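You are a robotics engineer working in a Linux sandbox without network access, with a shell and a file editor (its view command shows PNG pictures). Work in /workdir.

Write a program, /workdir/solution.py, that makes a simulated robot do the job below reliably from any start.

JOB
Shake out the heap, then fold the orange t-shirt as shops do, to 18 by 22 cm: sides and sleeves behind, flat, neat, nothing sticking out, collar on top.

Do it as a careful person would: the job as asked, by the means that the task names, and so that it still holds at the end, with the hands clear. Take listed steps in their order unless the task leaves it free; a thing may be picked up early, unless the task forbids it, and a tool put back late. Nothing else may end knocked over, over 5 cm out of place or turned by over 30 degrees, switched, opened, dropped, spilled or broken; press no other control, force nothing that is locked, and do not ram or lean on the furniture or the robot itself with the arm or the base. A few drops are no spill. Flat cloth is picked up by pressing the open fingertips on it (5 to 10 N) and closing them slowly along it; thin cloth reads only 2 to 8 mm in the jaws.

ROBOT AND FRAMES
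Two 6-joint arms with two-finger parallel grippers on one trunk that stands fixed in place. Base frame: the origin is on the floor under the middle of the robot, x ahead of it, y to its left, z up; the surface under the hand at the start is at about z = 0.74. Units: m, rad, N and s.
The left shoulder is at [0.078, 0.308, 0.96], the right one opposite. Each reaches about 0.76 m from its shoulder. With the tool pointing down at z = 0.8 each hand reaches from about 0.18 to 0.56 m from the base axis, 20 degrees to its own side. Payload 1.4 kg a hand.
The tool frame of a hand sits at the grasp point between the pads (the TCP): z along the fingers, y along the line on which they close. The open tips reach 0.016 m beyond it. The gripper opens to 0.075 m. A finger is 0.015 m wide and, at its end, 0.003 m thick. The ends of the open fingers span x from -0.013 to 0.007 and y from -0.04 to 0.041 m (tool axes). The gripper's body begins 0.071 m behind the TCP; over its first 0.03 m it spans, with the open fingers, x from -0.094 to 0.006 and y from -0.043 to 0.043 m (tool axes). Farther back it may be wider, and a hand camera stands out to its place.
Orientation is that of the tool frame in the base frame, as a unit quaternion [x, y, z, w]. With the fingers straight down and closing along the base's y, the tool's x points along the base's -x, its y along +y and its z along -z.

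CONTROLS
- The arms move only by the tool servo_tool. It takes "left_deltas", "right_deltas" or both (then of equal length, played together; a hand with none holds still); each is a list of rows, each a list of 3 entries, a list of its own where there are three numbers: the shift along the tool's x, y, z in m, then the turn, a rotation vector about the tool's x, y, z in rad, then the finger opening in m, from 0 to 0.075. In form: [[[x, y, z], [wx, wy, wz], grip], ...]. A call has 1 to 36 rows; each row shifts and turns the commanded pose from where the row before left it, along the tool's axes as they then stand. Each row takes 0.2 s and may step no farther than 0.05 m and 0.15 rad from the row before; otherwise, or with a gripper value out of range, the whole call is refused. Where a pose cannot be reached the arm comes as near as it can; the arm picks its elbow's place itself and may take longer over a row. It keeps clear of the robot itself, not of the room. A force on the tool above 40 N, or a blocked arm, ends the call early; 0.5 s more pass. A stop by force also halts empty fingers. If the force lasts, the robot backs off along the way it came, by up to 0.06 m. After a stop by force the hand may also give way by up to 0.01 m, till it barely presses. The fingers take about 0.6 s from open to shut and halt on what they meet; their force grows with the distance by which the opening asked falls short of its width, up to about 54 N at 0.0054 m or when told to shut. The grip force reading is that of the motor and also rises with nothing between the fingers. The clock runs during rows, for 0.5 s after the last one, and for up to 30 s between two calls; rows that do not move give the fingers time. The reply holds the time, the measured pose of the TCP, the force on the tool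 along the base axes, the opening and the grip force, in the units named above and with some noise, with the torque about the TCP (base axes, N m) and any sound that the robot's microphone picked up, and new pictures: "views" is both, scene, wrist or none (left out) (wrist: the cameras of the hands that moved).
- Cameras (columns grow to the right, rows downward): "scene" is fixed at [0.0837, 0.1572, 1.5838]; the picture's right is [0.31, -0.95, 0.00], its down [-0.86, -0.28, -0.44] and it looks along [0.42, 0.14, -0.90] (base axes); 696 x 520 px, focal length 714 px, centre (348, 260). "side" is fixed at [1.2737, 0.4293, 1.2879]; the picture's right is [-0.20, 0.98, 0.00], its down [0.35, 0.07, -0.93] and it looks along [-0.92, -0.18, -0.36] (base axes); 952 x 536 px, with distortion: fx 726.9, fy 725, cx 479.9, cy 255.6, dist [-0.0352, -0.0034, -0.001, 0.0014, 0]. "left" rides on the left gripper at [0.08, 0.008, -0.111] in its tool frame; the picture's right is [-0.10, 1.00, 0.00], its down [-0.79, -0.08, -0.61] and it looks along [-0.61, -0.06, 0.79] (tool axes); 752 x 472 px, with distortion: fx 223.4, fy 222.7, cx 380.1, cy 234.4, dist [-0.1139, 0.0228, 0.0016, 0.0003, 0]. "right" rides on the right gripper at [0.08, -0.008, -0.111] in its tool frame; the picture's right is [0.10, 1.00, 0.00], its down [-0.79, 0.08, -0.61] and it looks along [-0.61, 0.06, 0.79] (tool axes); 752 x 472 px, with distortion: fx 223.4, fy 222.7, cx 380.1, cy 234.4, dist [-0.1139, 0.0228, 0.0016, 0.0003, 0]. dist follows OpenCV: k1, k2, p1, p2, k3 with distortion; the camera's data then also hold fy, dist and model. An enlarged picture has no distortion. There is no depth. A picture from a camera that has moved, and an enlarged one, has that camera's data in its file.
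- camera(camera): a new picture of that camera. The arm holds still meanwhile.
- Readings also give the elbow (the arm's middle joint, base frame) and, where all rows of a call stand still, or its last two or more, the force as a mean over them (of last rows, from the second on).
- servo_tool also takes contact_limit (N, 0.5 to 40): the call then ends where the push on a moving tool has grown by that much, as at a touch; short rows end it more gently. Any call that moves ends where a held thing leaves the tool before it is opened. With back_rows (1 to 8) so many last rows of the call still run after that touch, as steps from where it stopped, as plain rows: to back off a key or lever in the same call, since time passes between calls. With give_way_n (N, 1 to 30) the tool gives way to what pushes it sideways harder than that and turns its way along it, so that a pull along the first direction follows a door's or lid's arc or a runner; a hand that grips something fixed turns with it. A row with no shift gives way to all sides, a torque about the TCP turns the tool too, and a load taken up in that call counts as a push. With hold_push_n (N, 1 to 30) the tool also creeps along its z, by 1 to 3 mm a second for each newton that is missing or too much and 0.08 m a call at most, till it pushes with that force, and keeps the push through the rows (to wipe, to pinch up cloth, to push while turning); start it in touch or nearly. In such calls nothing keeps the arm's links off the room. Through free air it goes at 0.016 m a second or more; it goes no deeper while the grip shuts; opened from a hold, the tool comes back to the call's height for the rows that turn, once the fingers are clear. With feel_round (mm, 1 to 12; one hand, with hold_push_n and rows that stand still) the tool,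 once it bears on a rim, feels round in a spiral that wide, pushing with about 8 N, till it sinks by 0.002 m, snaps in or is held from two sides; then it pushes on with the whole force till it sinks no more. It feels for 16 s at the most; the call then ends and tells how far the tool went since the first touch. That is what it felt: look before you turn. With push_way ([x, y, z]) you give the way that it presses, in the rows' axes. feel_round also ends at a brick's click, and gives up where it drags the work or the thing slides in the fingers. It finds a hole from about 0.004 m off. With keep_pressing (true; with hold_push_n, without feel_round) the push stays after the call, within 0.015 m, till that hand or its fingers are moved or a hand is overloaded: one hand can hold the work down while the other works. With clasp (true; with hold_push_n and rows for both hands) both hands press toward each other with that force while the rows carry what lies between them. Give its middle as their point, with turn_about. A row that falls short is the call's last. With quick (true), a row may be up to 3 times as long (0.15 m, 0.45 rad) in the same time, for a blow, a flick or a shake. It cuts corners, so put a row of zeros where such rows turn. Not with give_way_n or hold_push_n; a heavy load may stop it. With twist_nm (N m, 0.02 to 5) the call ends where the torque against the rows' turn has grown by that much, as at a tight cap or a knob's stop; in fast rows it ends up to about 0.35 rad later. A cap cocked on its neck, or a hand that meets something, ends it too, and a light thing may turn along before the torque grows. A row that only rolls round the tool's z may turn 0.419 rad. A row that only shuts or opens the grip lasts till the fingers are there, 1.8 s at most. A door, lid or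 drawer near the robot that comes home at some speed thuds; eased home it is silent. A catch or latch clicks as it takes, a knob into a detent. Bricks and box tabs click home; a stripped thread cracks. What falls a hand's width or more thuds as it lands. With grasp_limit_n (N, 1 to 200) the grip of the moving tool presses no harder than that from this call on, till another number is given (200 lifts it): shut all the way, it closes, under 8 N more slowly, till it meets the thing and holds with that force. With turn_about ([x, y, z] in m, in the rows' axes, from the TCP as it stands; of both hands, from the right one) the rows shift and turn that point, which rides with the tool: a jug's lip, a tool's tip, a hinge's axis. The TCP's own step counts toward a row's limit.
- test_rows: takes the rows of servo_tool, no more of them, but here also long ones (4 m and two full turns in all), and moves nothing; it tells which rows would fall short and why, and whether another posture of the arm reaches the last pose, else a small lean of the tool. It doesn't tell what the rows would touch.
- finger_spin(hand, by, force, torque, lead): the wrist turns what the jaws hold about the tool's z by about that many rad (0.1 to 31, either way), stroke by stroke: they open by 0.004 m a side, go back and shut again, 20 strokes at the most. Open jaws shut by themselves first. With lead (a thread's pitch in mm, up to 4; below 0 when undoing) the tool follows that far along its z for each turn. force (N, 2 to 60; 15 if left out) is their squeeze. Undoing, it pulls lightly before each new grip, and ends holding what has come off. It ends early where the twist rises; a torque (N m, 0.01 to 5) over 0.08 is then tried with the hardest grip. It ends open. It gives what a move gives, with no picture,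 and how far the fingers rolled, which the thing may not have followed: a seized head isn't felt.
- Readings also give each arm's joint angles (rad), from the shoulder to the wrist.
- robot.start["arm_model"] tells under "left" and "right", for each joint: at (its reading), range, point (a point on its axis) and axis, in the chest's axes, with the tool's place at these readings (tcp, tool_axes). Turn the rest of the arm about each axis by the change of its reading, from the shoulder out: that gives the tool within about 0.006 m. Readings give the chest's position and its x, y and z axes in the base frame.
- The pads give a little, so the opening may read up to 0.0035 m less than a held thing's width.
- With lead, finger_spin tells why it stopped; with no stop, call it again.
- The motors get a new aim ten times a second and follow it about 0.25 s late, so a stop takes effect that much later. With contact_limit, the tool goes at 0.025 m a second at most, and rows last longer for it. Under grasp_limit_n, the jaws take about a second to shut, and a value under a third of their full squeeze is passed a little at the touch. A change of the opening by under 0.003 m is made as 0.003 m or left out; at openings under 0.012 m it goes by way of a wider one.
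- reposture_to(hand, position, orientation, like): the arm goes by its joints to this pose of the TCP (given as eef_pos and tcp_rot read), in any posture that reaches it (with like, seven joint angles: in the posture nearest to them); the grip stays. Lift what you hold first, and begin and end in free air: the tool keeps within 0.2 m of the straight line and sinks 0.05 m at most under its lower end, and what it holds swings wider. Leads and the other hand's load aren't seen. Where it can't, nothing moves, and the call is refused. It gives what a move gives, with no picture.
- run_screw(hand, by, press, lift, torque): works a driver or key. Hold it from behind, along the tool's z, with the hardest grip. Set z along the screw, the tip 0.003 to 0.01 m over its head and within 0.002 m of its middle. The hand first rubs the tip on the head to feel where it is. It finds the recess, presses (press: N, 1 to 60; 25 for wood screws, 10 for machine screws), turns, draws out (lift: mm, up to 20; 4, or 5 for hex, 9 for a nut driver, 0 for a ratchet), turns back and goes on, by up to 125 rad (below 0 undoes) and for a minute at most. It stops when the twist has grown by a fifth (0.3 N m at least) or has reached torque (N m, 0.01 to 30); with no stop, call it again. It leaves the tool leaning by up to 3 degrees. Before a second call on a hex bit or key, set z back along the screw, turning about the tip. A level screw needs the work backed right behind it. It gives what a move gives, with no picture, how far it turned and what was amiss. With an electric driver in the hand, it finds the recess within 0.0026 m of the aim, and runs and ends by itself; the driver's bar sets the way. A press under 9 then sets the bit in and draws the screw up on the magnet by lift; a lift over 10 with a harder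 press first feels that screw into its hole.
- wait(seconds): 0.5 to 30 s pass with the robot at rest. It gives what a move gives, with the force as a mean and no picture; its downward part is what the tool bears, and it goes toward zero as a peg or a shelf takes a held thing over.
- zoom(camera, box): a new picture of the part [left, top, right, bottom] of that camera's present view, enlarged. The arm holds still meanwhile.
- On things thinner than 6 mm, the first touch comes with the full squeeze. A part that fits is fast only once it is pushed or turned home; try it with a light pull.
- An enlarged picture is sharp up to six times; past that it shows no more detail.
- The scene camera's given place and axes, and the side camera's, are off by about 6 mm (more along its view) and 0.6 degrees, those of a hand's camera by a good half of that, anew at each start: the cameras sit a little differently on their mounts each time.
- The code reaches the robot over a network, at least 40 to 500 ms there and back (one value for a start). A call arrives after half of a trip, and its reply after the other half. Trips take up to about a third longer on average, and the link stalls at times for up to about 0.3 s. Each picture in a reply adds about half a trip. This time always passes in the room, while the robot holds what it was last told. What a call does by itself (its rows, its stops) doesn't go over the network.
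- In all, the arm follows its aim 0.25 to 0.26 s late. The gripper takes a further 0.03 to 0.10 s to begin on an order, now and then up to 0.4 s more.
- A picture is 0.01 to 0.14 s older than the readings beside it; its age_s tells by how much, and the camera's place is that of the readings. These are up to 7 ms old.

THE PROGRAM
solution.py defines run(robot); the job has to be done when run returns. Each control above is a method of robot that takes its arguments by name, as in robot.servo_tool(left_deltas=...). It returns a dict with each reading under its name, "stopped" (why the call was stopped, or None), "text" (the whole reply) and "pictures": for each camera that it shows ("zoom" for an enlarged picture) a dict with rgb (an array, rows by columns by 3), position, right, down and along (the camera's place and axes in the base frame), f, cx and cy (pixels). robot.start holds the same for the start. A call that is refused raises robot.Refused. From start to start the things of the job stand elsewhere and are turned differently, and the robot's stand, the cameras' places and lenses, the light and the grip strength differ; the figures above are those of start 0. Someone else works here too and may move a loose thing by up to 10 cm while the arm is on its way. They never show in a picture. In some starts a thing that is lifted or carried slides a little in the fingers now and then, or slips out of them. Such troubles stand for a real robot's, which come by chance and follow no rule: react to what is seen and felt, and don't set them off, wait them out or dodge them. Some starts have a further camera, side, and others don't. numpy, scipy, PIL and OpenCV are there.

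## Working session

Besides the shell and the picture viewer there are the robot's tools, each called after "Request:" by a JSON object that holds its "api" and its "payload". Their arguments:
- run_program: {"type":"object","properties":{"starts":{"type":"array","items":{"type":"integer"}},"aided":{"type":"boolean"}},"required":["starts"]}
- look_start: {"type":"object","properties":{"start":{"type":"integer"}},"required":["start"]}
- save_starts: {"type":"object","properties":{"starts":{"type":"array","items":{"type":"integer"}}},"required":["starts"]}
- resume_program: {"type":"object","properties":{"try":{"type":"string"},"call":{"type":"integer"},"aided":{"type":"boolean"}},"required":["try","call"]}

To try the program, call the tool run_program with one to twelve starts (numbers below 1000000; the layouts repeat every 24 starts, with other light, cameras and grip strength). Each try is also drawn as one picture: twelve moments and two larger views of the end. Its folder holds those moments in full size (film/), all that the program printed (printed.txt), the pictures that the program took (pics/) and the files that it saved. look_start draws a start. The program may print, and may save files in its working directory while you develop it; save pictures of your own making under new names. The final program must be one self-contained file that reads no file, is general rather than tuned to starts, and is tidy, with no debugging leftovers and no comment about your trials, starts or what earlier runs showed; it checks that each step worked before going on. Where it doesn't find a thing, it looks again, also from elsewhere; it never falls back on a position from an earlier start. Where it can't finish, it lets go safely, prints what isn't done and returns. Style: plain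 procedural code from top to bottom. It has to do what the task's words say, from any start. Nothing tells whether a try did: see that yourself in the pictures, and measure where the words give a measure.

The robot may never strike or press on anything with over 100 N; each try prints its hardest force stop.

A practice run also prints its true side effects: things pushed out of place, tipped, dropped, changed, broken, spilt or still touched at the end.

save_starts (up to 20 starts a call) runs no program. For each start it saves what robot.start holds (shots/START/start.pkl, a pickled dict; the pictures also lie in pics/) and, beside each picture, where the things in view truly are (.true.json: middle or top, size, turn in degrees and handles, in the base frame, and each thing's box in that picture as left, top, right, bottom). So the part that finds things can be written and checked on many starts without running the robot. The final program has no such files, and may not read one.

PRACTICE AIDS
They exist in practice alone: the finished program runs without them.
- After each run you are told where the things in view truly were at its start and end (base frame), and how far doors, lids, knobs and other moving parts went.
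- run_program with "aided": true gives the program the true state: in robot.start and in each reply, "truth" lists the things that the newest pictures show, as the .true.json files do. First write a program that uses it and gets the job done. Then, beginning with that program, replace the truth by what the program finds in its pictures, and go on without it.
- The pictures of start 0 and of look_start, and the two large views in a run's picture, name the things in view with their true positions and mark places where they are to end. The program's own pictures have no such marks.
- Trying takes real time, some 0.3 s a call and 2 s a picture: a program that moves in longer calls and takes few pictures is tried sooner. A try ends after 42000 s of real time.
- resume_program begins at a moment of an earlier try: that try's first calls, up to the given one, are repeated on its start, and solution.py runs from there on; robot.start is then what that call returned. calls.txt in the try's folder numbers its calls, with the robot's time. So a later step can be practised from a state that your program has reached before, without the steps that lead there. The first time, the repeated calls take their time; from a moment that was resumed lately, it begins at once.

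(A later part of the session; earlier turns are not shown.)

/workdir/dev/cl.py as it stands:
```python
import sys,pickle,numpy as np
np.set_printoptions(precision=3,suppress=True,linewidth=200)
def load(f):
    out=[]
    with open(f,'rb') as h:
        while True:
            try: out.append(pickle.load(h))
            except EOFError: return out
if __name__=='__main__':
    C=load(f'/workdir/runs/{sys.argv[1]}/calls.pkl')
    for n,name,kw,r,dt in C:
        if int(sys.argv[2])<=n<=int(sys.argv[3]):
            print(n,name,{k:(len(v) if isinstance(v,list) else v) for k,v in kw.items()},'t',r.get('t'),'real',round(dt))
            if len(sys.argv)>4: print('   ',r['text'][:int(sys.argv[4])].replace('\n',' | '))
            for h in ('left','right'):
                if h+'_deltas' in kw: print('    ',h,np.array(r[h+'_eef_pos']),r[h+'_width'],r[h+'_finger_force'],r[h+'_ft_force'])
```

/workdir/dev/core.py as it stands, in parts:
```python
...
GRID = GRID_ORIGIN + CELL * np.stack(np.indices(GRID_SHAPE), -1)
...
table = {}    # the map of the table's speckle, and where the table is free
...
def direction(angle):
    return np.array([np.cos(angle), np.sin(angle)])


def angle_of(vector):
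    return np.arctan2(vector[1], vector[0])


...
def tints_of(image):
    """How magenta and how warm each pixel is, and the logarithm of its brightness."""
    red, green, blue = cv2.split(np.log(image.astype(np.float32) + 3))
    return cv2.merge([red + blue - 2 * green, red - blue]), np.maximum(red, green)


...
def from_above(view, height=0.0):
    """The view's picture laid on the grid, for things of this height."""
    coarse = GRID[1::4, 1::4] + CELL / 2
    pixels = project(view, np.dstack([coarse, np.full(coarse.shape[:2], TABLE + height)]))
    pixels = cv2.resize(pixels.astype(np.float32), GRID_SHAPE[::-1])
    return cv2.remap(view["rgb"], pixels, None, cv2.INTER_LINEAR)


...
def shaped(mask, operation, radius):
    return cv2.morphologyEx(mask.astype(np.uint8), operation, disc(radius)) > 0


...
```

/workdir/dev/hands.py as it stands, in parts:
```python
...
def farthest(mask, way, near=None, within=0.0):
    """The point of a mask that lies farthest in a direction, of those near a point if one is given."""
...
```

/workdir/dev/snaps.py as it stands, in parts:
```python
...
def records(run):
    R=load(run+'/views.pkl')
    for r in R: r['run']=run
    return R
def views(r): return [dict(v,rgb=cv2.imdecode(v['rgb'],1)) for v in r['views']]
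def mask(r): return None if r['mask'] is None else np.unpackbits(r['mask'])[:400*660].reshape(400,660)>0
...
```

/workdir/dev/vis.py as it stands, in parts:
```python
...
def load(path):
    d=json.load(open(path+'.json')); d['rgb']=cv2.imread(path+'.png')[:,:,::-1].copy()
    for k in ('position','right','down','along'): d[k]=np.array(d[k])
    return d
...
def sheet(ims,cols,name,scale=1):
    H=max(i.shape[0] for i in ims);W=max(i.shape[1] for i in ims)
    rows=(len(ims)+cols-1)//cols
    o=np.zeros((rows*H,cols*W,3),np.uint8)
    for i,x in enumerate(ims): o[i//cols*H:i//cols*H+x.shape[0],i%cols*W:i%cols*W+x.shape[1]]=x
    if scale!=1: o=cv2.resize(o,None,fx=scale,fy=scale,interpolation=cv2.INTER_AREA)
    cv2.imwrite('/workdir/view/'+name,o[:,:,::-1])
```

View /workdir/view/a.png

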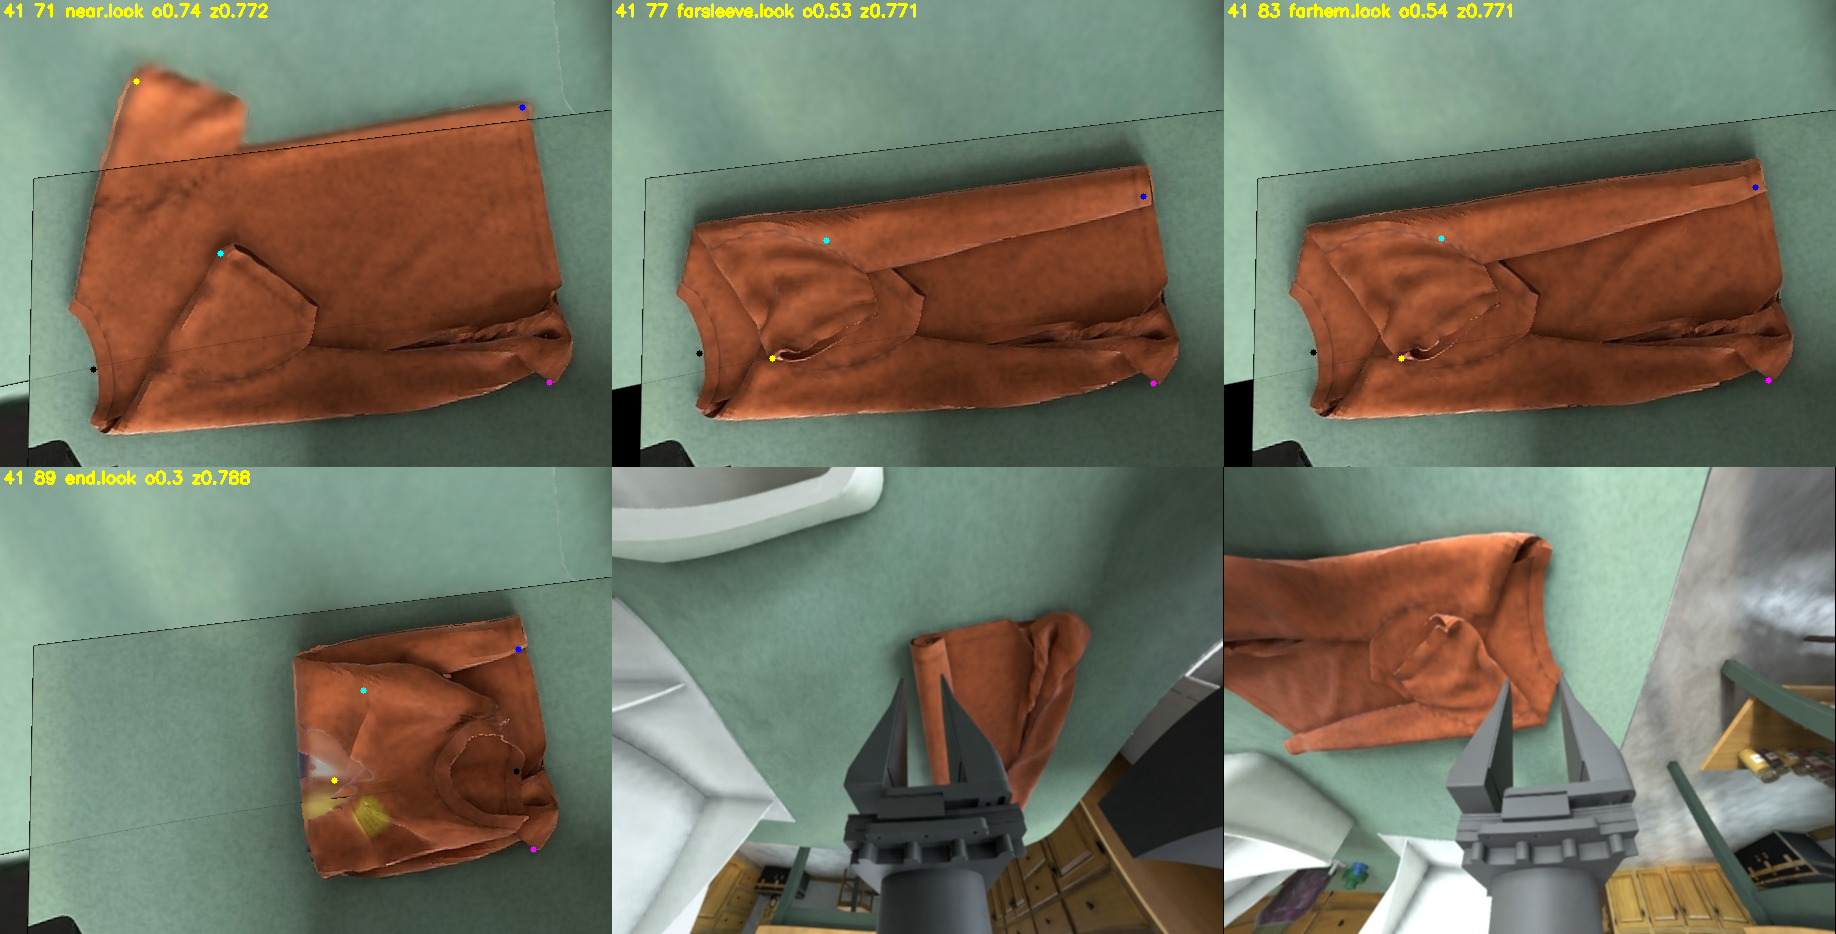

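```bash
cd /workdir/dev; python - <<'E'
import snaps,glob,core,numpy as np,cv2
np.set_printoptions(precision=3,suppress=True,linewidth=200)
from vis import sheet
ims=[]
for run in sorted(glob.glob('/workdir/runs/010_*')):
    try: R=snaps.records(run)
    except: continue
    for r in R:
        if r['tag']=='pair.look':
            P=core.GRID[snaps.mask(r)]; L,Rr=r['hands']['left'][0],r['hands']['right'][0]; T=r['marks']
            names=[int(np.linalg.norm(T-h,axis=1).argmin()) for h in (L,Rr)]; mid=(L+Rr)/2
            d=[mid[0]-P[abs(P[:,1]-mid[1]-o)<0.025,0].min() if (abs(P[:,1]-mid[1]-o)<0.025).any() else 0 for o in (0.17,0.12,0.06,0,-0.06,-0.12,-0.17)]
            print(run[-2:],r['n'],names,'span %.3f'%np.linalg.norm(L-Rr),np.array(d),'area %.4f'%((P[:,0]<mid[0]-0.08).sum()*4e-6))
        if r['tag']=='side.hang':
            v=[v for v in snaps.views(r) if v['camera']=='left'][0]; im=cv2.GaussianBlur(v['rgb'],(0,0),1)
            t,l=core.tints_of(im); m,w=cv2.split(t-v['table_tint'])
            orange=(w>0.55)&(m>0.05)&(m<0.8)&(l>3.3); yellow=(w>0.55)&(m<-0.15)&(l>3.8); blue=(w<-0.35)&(l>3.3)
            o=v['rgb'].copy(); o[orange]=o[orange]//2+np.uint8([100,0,0]); o[yellow]=(255,255,0); o[blue]=(0,0,255)
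            ims+=[cv2.resize(v['rgb'],None,fx=0.6,fy=0.6),cv2.resize(o,None,fx=0.6,fy=0.6)]
sheet(ims,4,'a.png',1)
E
cat exp7.py; cat pr.py; python pr.py 2>&1 | tail -40
```

```text
36 36 [1, 4] span 0.432 [0.074 0.102 0.118 0.128 0.12  0.1   0.066] area 0.0072
36 64 [1, 4] span 0.419 [0.046 0.112 0.128 0.104 0.082 0.058 0.028] area 0.0034
37 39 [0, 2] span 0.492 [0.186 0.198 0.196 0.188 0.174 0.158 0.124] area 0.0291
37 48 [3, 2] span 0.454 [0.205 0.207 0.211 0.215 0.217 0.223 0.041] area 0.0420
37 76 [3, 2] span 0.435 [0.212 0.212 0.21  0.21  0.206 0.21  0.188] area 0.0413
39 36 [0, 2] span 0.495 [0.191 0.197 0.197 0.189 0.177 0.147 0.115] area 0.0293
39 46 [3, 2] span 0.478 [0.195 0.197 0.201 0.201 0.209 0.209 0.123] area 0.0377
39 76 [3, 2] span 0.490 [0.191 0.199 0.205 0.207 0.215 0.213 0.153] area 0.0398
40 40 [0, 4] span 0.446 [0.023 0.085 0.135 0.119 0.095 0.055 0.029] area 0.0046
40 68 [0, 4] span 0.445 [0.089 0.087 0.079 0.081 0.109 0.099 0.097] area 0.0031
41 42 [2, 3] span 0.478 [0.199 0.201 0.201 0.201 0.201 0.201 0.199] area 0.0390
42 26 [1, 3] span 0.491 [0.    0.154 0.16  0.16  0.156 0.146 0.09 ] area 0.0189
42 47 [1, 3] span 0.461 [0.047 0.165 0.177 0.177 0.175 0.155 0.109] area 0.0217
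42 78 [1, 3] span 0.469 [0.06  0.212 0.21  0.202 0.186 0.164 0.114] area 0.0304
43 26 [1, 3] span 0.501 [0.043 0.195 0.193 0.183 0.169 0.155 0.099] area 0.0258
43 38 [2, 3] span 0.514 [0.184 0.182 0.182 0.182 0.182 0.18  0.146] area 0.0307
46 25 [2, 3] span 0.482 [0.193 0.201 0.205 0.209 0.213 0.213 0.113] area 0.0394
47 26 [1, 3] span 0.435 [0.064 0.066 0.178 0.178 0.162 0.138 0.114] area 0.0167
47 33 [2, 3] span 0.366 [0.239 0.243 0.247 0.249 0.251 0.217 0.101] area 0.0442

import pickle
def run(robot):
    take_readings(robot.start)
    for hand in HANDS:
        aim[hand] = measured(hand) + (0.0,)
    move(robot, {'left': to((0.40, 0.25, 0.85), facing(-0.8, 0.2), 0.03), 'right': to((0.28, -0.05, 0.85), facing(1.0, 0.2), 0.03)})
    def pose(x, y, h, t):
        R = facing(np.radians(h), t); return np.array([x, y, 0.735]) - 0.016 * R[:, 2], R, 0.03
    def probe(key, paths):
        try: text = robot.test_rows(**{h + '_deltas': rows_through([aim[h]] + paths[h]) for h in paths})['text']
        except robot.Refused as e: text = 'REFUSED ' + str(e)
        with open('probe.pkl', 'ab') as f: pickle.dump((key, paths, text), f)
    for h in (-30, 0, 30, 60, 90, 120, 150, 170):
        for t in (-0.3, 0.0, 0.3, 0.6):
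            probe(('beam', h, t), {'right': [pose(x, -0.05, h, t) for x in np.arange(0.34, 0.135, -0.008)]})
    for y in (0.24, 0.05, -0.15):
        for lh in (-90, -67, -45, -22):
            for lt in (0.0, 0.3, 0.6):
                for rh, rt in ((45, 0.0), (45, 0.3), (67, 0.3), (90, 0.3), (45, 0.6), (67, 0.6), (90, 0.6)):
                    L = [pose(0.245 + d, y, lh, lt) for d in np.arange(0.2, 0.095, -0.01)]; R = pose(0.245, y, rh, rt)
                    if reach_margin('right', R[0], *wrist_angles('right', *R[:2])) < 0 or reach_margin('left', L[5][0], *wrist_angles('left', *L[5][:2])) < 0: continue
                    probe(('pair', y, lh, lt, rh, rt), {'left': L, 'right': [R] * len(L)})
import re,numpy as np
from cl import load
P=load('/workdir/runs/011_start0/probe.pkl')
def fails(text):
    out={}
    for line in text.split('\n'):
        m=re.match(r'(left|right) hand would fall short: row ([\d, ]+) \(row \d+: ([^;)]*)',line)
        if m: out[m[1]]=([int(x)-1 for x in m[2].split(',')],m[3])
    return out
if __name__=='__main__':
  xs=np.arange(0.34,0.135,-0.008); line={}
  for key,paths,text in P:
    f=fails(text)
    if key[0]=='beam':
        s='none' if not f else f"{xs[f['right'][0][0]]+0.008:.3f}"+('' if 'body' in f['right'][1] else '?')
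        if 'REF' in text: s='REF'
        line.setdefault(key[:2],[]).append(s)
    else:
        bad=sorted({k for v in f.values() for k in v[0]}); ok=[k for k in range(11) if k not in bad]
        why=''.join(sorted({h[0]+('o' if 'other' in v[1] else 'b' if 'body' in v[1] else 'r') for h,v in f.items()}))
        line.setdefault(key[:4],[]).append(f"R{key[4]},{key[5]}:"+(f"{20-max(ok)}" if ok else '--')+(why if not ok or 'b' in why or 'rr' in why else ''))
  for k,v in line.items(): print(k[1:],' '.join(v))
(-30,) 0.172 0.244 0.292 0.316
(0,) 0.156 0.252 0.300 0.324
(30,) 0.172 0.244 0.284 0.308
(60,) 0.188 0.212 0.236 0.244
(90,) 0.204 0.212 0.212 0.212
(120,) 0.260 0.244 0.236 0.220
(150,) 0.284 0.268 0.244 0.348?
(170,) 0.292 0.348? 0.348? 0.348?
(0.24, -90, 0.0) R45,0.6:--rb R67,0.6:10 R90,0.6:10
(0.24, -90, 0.3) R45,0.6:--rb R67,0.6:10 R90,0.6:10
(0.24, -90, 0.6) R45,0.6:--rb R67,0.6:10 R90,0.6:10
(0.24, -67, 0.0) R45,0.6:--rb R67,0.6:10 R90,0.6:10
(0.24, -67, 0.3) R45,0.6:--rb R67,0.6:10 R90,0.6:10
(0.24, -67, 0.6) R45,0.6:--rb R67,0.6:10 R90,0.6:10
(0.24, -45, 0.0) R45,0.6:--rb R67,0.6:10 R90,0.6:10
(0.24, -45, 0.3) R45,0.6:--rb R67,0.6:10 R90,0.6:12
(0.24, -45, 0.6) R45,0.6:--rb R67,0.6:13 R90,0.6:15
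(0.24, -22, 0.0) R45,0.6:--rb R67,0.6:10 R90,0.6:10
(0.24, -22, 0.3) R45,0.6:--rb R67,0.6:10 R90,0.6:12
(0.24, -22, 0.6) R45,0.6:--rb R67,0.6:17 R90,0.6:20
(0.05, -90, 0.0) R45,0.0:15 R45,0.3:--rb R67,0.3:10 R90,0.3:10 R45,0.6:10lorb R67,0.6:10 R90,0.6:10
(0.05, -90, 0.3) R45,0.0:14 R45,0.3:10lorb R67,0.3:10 R90,0.3:10 R45,0.6:10lorb R67,0.6:10 R90,0.6:11
(0.05, -90, 0.6) R45,0.0:15 R45,0.3:--lorb R67,0.3:12 R90,0.3:12 R45,0.6:--rb R67,0.6:10 R90,0.6:10
(0.05, -67, 0.0) R45,0.0:13 R45,0.3:--rb R67,0.3:10 R90,0.3:10 R45,0.6:--rb R67,0.6:10 R90,0.6:10
(0.05, -67, 0.3) R45,0.0:15 R45,0.3:10lorb R67,0.3:11 R90,0.3:11 R45,0.6:10lorb R67,0.6:10 R90,0.6:11
(0.05, -67, 0.6) R45,0.0:19 R45,0.3:--lorb R67,0.3:16 R90,0.3:16 R45,0.6:--rb R67,0.6:10 R90,0.6:10
(0.05, -45, 0.0) R45,0.0:12 R45,0.3:--rb R67,0.3:10 R90,0.3:10 R45,0.6:--rb R67,0.6:10 R90,0.6:10
(0.05, -45, 0.3) R45,0.0:16 R45,0.3:11lorb R67,0.3:11 R90,0.3:12 R45,0.6:10lorb R67,0.6:10 R90,0.6:12
(0.05, -45, 0.6) R45,0.0:--lo R45,0.3:18lorb R67,0.3:19 R90,0.3:19 R45,0.6:--rb R67,0.6:10 R90,0.6:11
(0.05, -22, 0.0) R45,0.0:14 R45,0.3:--rb R67,0.3:10 R90,0.3:10 R45,0.6:--rb R67,0.6:10 R90,0.6:10
(0.05, -22, 0.3) R45,0.0:16 R45,0.3:11lorb R67,0.3:11 R90,0.3:12 R45,0.6:10lorb R67,0.6:10 R90,0.6:13
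(0.05, -22, 0.6) R45,0.0:10 R45,0.3:--lorb R67,0.3:--lo R90,0.3:--lo R45,0.6:14lorb R67,0.6:15 R90,0.6:17
(-0.15, -90, 0.6) R45,0.0:18 R45,0.3:11lorb R67,0.3:11 R90,0.3:11 R45,0.6:10lorb R67,0.6:10 R90,0.6:10
(-0.15, -67, 0.6) R45,0.0:--lo R45,0.3:14lorb R67,0.3:14 R90,0.3:14 R45,0.6:10lorb R67,0.6:10 R90,0.6:10
(-0.15, -45, 0.6) R45,0.0:--lo R45,0.3:17lorb R67,0.3:17 R90,0.3:18 R45,0.6:10lorb R67,0.6:10 R90,0.6:12
(-0.15, -22, 0.6) R45,0.0:--lo R45,0.3:--lorb R67,0.3:--lo R90,0.3:--lo R45,0.6:12lorb R67,0.6:13 R90,0.6:15
```

View /workdir/view/a.png

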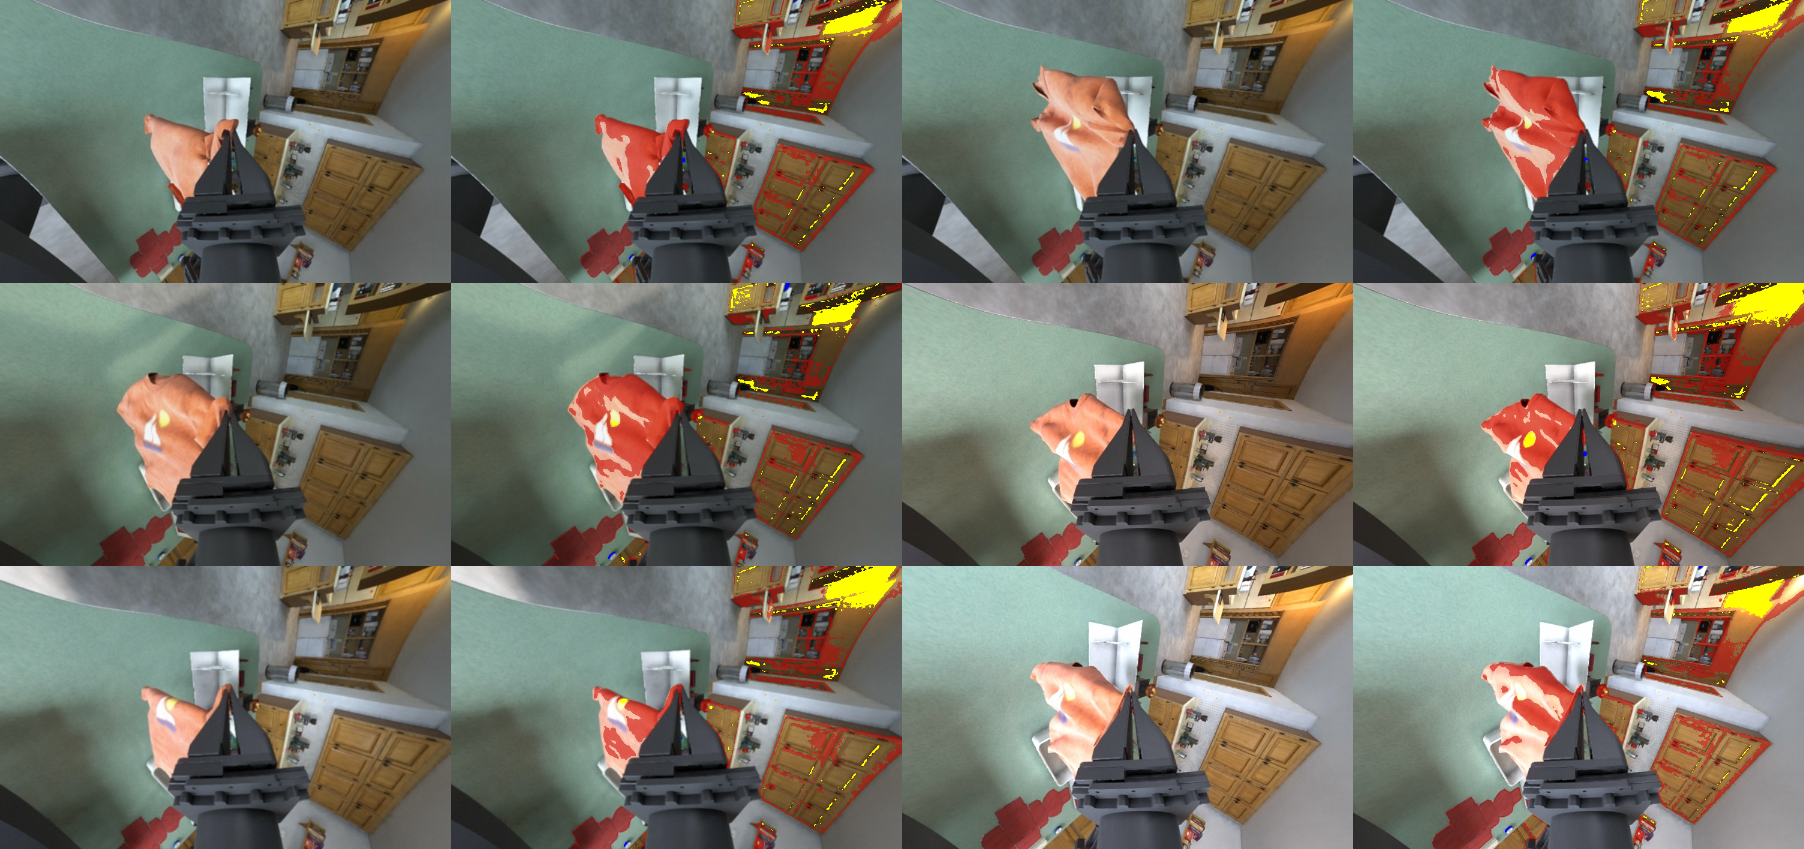

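```bash
cd /workdir/dev; cat > /tmp/b.py <<'E'
import sys; sys.path.insert(0,'/workdir/dev')
import snaps,glob,core,numpy as np,cv2,pickle
from core import *
exec(open('/workdir/dev/hands.py').read())
np.set_printoptions(precision=3,suppress=True,linewidth=200)
from vis import sheet
def print_in(view,dbg=None):
    tints, light = tints_of(cv2.GaussianBlur(from_above(view), (0, 0), 0.7))
    magenta, warmth = cv2.split(tints - view["table_tint"])
    cloth = shaped((warmth > 0.35) & (magenta > 0.25) & (magenta < 0.8) & (light > 3.3) & table["top"], cv2.MORPH_OPEN, 0.004)
    if cloth.sum()<100: return 0,0
    bright = light > np.median(light[cloth]) - 0.4
    amid = cv2.blur(cloth.astype(np.float32), (41, 41)) > 0.45
    yellow = shaped((warmth > 0.35) & (magenta < 0.15) & bright & amid, cv2.MORPH_OPEN, 0.004)
    blue = shaped((warmth < -0.05) & (magenta > 0.45) & bright & amid, cv2.MORPH_OPEN, 0.002)
    if dbg is not None:
        o=from_above(view).copy(); o[cloth]=o[cloth]//2+np.uint8([100,0,0]); o[yellow]=(255,255,0); o[blue]=(0,0,255); dbg.append(o[::-1,::-1].copy())
    return int(yellow.sum()),int(blue.sum())
ims=[]
for run in sorted(glob.glob('/workdir/runs/010_*')):
    try: R=snaps.records(run)
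    except: continue
    table.update(pickle.load(open(run+'/table.pkl','rb')))
    for r in R:
        if r['tag']=='pair.look':
            m=snaps.mask(r); P=core.GRID[m]; L,Rr=r['hands']['left'][0],r['hands']['right'][0]; T=r['marks']
            names=[int(np.linalg.norm(T-h,axis=1).argmin()) for h in (L,Rr)]; mid=(L+Rr)/2
            a,b=[farthest(m,np.array([-1,s*0.6])) for s in (1,-1)]
            n=direction(angle_of(a-b)+np.pi/2); bulge=((P-a)@n).max()
            print(run[-2:],r['n'],names,'span %.3f'%np.linalg.norm(L-Rr),'a',a-mid[:2],'b',b-mid[:2],'len %.3f slant %.1f bulge %.3f'%(np.linalg.norm(a-b),np.degrees(angle_of(a-b))-90,bulge),[print_in(v) for v in snaps.views(r)])
        elif r['tag'] in('side.hang','end.look','lay.look','near.look','toggle.look'):
            d=[]; print('   ',run[-2:],r['n'],r['tag'],[(v['camera'],print_in(v,d)) for v in snaps.views(r)])
            if r['tag']=='side.hang': ims+=d
sheet(ims,6,'a.png',0.5)
E
python /tmp/b.py
```

```text
36 36 [1, 4] span 0.432 a [-0.072  0.153] b [-0.093 -0.112] len 0.265 slant -4.6 bulge 0.044 [(0, 0), (0, 0), (0, 0)]
36 64 [1, 4] span 0.419 a [-0.126  0.086] b [-0.052 -0.119] len 0.218 slant 19.9 bulge 0.004 [(289, 0), (0, 0), (0, 0)]
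37 39 [0, 2] span 0.492 a [-0.194  0.139] b [-0.163 -0.088] len 0.229 slant 7.7 bulge 0.010 [(0, 0), (0, 0), (0, 0)]
37 48 [3, 2] span 0.454 a [-0.204  0.176] b [-0.22 -0.12] len 0.297 slant -3.1 bulge 0.004 [(0, 0), (0, 0), (0, 0)]
37 76 [3, 2] span 0.435 a [-0.211  0.161] b [-0.207 -0.139] len 0.300 slant 0.9 bulge 0.003 [(0, 0), (0, 0), (0, 0)]
    37 84 side.hang [('scene', (0, 0)), ('right', (0, 0)), ('left', (0, 0))]
    37 85 toggle.look [('scene', (0, 0)), ('right', (0, 0)), ('left', (0, 0))]
    37 93 side.hang [('scene', (0, 0)), ('right', (0, 0)), ('left', (348, 0))]
39 36 [0, 2] span 0.495 a [-0.196  0.141] b [-0.17  -0.079] len 0.222 slant 6.7 bulge 0.010 [(0, 0), (0, 0), (0, 0)]
39 46 [3, 2] span 0.478 a [-0.193  0.167] b [-0.205 -0.118] len 0.285 slant -2.4 bulge 0.006 [(0, 0), (0, 0), (0, 0)]
39 76 [3, 2] span 0.490 a [-0.187  0.17 ] b [-0.211 -0.127] len 0.298 slant -4.6 bulge 0.008 [(0, 0), (0, 0), (0, 0)]
40 40 [0, 4] span 0.446 a [-0.133  0.061] b [-0.018 -0.195] len 0.281 slant 24.2 bulge 0.006 [(0, 0), (0, 0), (0, 0)]
40 68 [0, 4] span 0.445 a [-0.085  0.162] b [-0.091 -0.158] len 0.320 slant -1.1 bulge 0.020 [(0, 0), (0, 0), (0, 0)]
41 42 [2, 3] span 0.478 a [-0.198  0.151] b [-0.199 -0.155] len 0.306 slant -0.1 bulge 0.003 [(0, 0), (0, 0), (0, 0)]
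    41 52 side.hang [('scene', (0, 0)), ('right', (0, 0)), ('left', (219, 0))]
    41 57 lay.look [('scene', (0, 0)), ('left', (0, 0))]
    41 71 near.look [('scene', (0, 0)), ('right', (0, 0)), ('left', (0, 0))]
    41 89 end.look [('scene', (255, 0)), ('right', (315, 0)), ('left', (0, 0))]
42 26 [1, 3] span 0.491 a [-0.149  0.116] b [-0.146 -0.097] len 0.213 slant 0.9 bulge 0.013 [(0, 0), (0, 0), (0, 0)]
42 47 [1, 3] span 0.461 a [-0.171  0.089] b [-0.149 -0.12 ] len 0.211 slant 6.0 bulge 0.017 [(295, 0), (233, 0), (0, 0)]
42 78 [1, 3] span 0.469 a [-0.211  0.126] b [-0.17  -0.092] len 0.222 slant 10.6 bulge 0.011 [(304, 0), (217, 0), (81, 0)]
43 26 [1, 3] span 0.501 a [-0.192  0.129] b [-0.157 -0.094] len 0.226 slant 9.0 bulge 0.010 [(334, 0), (167, 0), (0, 0)]
43 38 [2, 3] span 0.514 a [-0.181  0.154] b [-0.176 -0.133] len 0.288 slant 1.0 bulge 0.004 [(117, 0), (0, 0), (0, 0)]
    43 50 side.hang [('scene', (0, 0)), ('right', (0, 0)), ('left', (386, 0))]
    43 55 lay.look [('scene', (0, 0)), ('right', (0, 0)), ('left', (0, 0))]
46 25 [2, 3] span 0.482 a [-0.186  0.167] b [-0.208 -0.135] len 0.303 slant -4.1 bulge 0.010 [(102, 0), (0, 0), (0, 0)]
    46 35 side.hang [('scene', (0, 0)), ('right', (0, 0)), ('left', (0, 5))]
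    46 40 lay.look [('scene', (0, 0)), ('right', (0, 0)), ('left', (0, 0))]
47 26 [1, 3] span 0.435 a [-0.177  0.043] b [-0.107 -0.167] len 0.221 slant 18.2 bulge 0.013 [(53, 0), (44, 0), (0, 0)]
47 33 [2, 3] span 0.366 a [-0.238  0.146] b [-0.24  -0.073] len 0.219 slant -0.4 bulge 0.011 [(0, 0), (0, 0), (0, 0)]
    47 43 side.hang [('scene', (0, 0)), ('right', (0, 0)), ('left', (17, 0))]
    47 48 lay.look [('scene', (0, 0)), ('left', (0, 0))]
    47 63 near.look [('scene', (0, 0)), ('right', (0, 0)), ('left', (0, 0))]
    47 81 end.look [('scene', (0, 0)), ('right', (0, 0)), ('left', (0, 0))]
```

View /workdir/view/a.png

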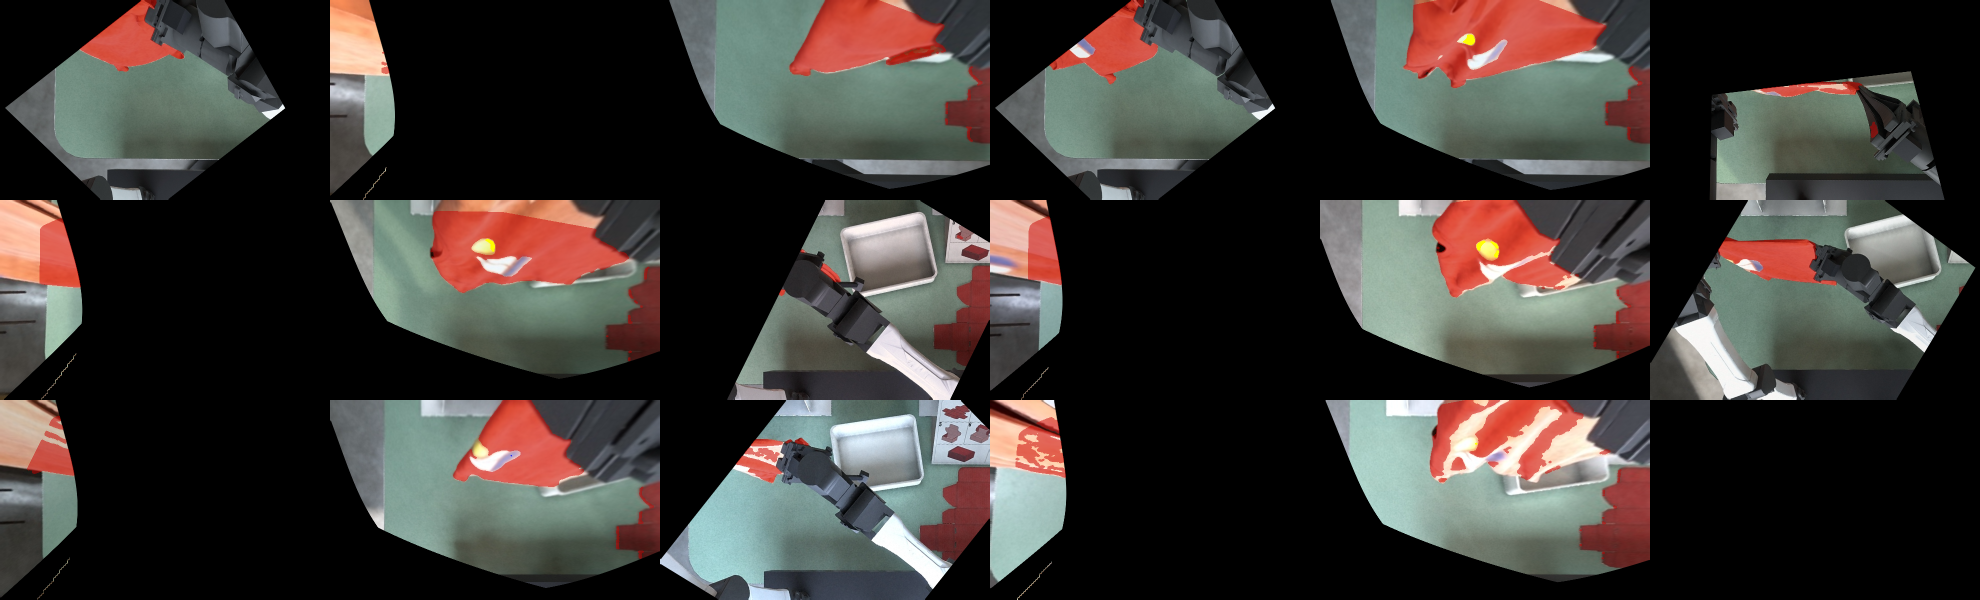

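```bash
cd /workdir/dev; cat > /tmp/b.py <<'E'
import sys; sys.path.insert(0,'/workdir/dev')
import snaps,glob,core,numpy as np,cv2,pickle
from core import *
from scipy.ndimage import binary_fill_holes
exec(open('/workdir/dev/hands.py').read())
np.set_printoptions(precision=3,suppress=True,linewidth=200)
from vis import sheet
def print_in(view,dbg=None):
    tints, light = tints_of(cv2.GaussianBlur(from_above(view), (0, 0), 0.7))
    magenta, warmth = cv2.split(tints - view["table_tint"])
    warm = shaped((warmth > 0.3) & (magenta > 0.03) & (magenta < 0.8) & (light > 3.3) & table["top"], cv2.MORPH_OPEN, 0.002)
    if warm.sum()<100: return 0,0,0
    bright = light > np.median(light[warm]) - 0.35
    within = binary_fill_holes(shaped(warm, cv2.MORPH_CLOSE, 0.006))
    near = shaped(warm, cv2.MORPH_CLOSE, 0.04)
    yellow = shaped((warmth > 0.4) & (magenta < 0.12) & bright & near, cv2.MORPH_OPEN, 0.004)
    pale = shaped(within & (warmth < 0.25) & (magenta > 0.2) & bright, cv2.MORPH_OPEN, 0.004)
    blue = shaped((warmth < 0.05) & (magenta > 0.42) & bright & near, cv2.MORPH_OPEN, 0.002)
    if dbg is not None:
        o=from_above(view).copy(); o[warm]=o[warm]//2+np.uint8([100,0,0]); o[pale]=(0,255,255); o[yellow]=(255,255,0); o[blue]=(0,0,255); dbg.append(o[::-1,::-1].copy())
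    return int(yellow.sum()),int(pale.sum()),int(blue.sum())
ims=[]
for run in sorted(glob.glob('/workdir/runs/010_*')):
    try: R=snaps.records(run)
    except: continue
    table.update(pickle.load(open(run+'/table.pkl','rb')))
    for r in R:
        if r['tag'] in('side.hang','end.look','lay.look','near.look','toggle.look','pair.look','farhem.look'):
            d=[]; s=[(v['camera'][0],print_in(v,d)) for v in snaps.views(r)]; print('   ',run[-2:],r['n'],r['tag'],s)
            if r['tag']=='side.hang': ims+=d
sheet(ims,6,'a.png',0.5)
E
python /tmp/b.py
```

```text
    36 36 pair.look [('s', (0, 0, 0)), ('r', (0, 0, 0)), ('l', (0, 0, 0))]
    36 64 pair.look [('s', (250, 0, 0)), ('r', (0, 0, 0)), ('l', (0, 0, 0))]
    37 39 pair.look [('s', (0, 0, 0)), ('r', (0, 0, 0)), ('l', (159, 0, 0))]
    37 48 pair.look [('s', (0, 0, 0)), ('r', (186, 0, 0)), ('l', (164, 0, 0))]
    37 76 pair.look [('s', (0, 0, 0)), ('r', (0, 0, 0)), ('l', (119, 0, 0))]
    37 84 side.hang [('s', (0, 0, 0)), ('r', (0, 0, 0)), ('l', (0, 0, 0))]
    37 85 toggle.look [('s', (0, 0, 0)), ('r', (0, 0, 0)), ('l', (62, 0, 0))]
    37 93 side.hang [('s', (0, 0, 0)), ('r', (0, 0, 0)), ('l', (276, 1514, 211))]
    39 36 pair.look [('s', (0, 0, 0)), ('r', (0, 0, 0)), ('l', (0, 0, 0))]
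    39 46 pair.look [('s', (0, 0, 0)), ('r', (0, 0, 0)), ('l', (0, 0, 0))]
    39 76 pair.look [('s', (0, 0, 0)), ('r', (0, 0, 0)), ('l', (0, 0, 0))]
    40 40 pair.look [('s', (0, 0, 0)), ('r', (0, 0, 0)), ('l', (0, 0, 0))]
    40 68 pair.look [('s', (0, 0, 0)), ('r', (0, 0, 0)), ('l', (0, 0, 0))]
    41 42 pair.look [('s', (0, 0, 0)), ('r', (0, 0, 0)), ('l', (0, 0, 0))]
    41 52 side.hang [('s', (0, 0, 0)), ('r', (0, 0, 0)), ('l', (610, 1635, 69))]
    41 57 lay.look [('s', (0, 0, 0)), ('l', (0, 0, 0))]
    41 71 near.look [('s', (0, 0, 0)), ('r', (0, 0, 0)), ('l', (0, 0, 0))]
    41 83 farhem.look [('s', (0, 0, 0)), ('l', (0, 0, 0))]
    41 89 end.look [('s', (244, 270, 0)), ('r', (457, 0, 0)), ('l', (39, 273, 0))]
    42 26 pair.look [('s', (0, 0, 0)), ('r', (0, 0, 0)), ('l', (0, 0, 0))]
    42 47 pair.look [('s', (280, 0, 0)), ('r', (317, 0, 0)), ('l', (0, 0, 0))]
    42 78 pair.look [('s', (295, 17, 0)), ('r', (380, 0, 0)), ('l', (72, 0, 0))]
    43 26 pair.look [('s', (325, 0, 0)), ('r', (226, 0, 0)), ('l', (0, 0, 0))]
    43 38 pair.look [('s', (233, 0, 0)), ('r', (0, 0, 0)), ('l', (0, 0, 0))]
    43 50 side.hang [('s', (0, 0, 0)), ('r', (0, 0, 0)), ('l', (1280, 0, 0))]
    43 55 lay.look [('s', (0, 0, 0)), ('r', (0, 0, 0)), ('l', (0, 0, 0))]
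    43 79 farhem.look [('s', (0, 0, 0)), ('l', (0, 0, 0))]
    46 25 pair.look [('s', (142, 0, 0)), ('r', (0, 0, 0)), ('l', (0, 0, 0))]
    46 35 side.hang [('s', (0, 0, 0)), ('r', (0, 0, 0)), ('l', (423, 1805, 120))]
    46 40 lay.look [('s', (0, 0, 0)), ('r', (0, 0, 0)), ('l', (0, 0, 0))]
    46 64 farhem.look [('s', (0, 0, 0)), ('l', (0, 0, 0))]
    47 26 pair.look [('s', (47, 0, 0)), ('r', (32, 0, 0)), ('l', (0, 0, 0))]
    47 33 pair.look [('s', (0, 0, 0)), ('r', (0, 0, 0)), ('l', (0, 0, 0))]
    47 43 side.hang [('s', (0, 0, 0)), ('r', (0, 0, 0)), ('l', (147, 0, 97))]
    47 48 lay.look [('s', (0, 0, 0)), ('l', (0, 0, 0))]
    47 63 near.look [('s', (0, 0, 0)), ('r', (0, 0, 0)), ('l', (0, 0, 0))]
    47 75 farhem.look [('s', (0, 0, 0)), ('l', (0, 0, 0))]
    47 81 end.look [('s', (0, 297, 0)), ('r', (0, 228, 0)), ('l', (0, 377, 0))]
```

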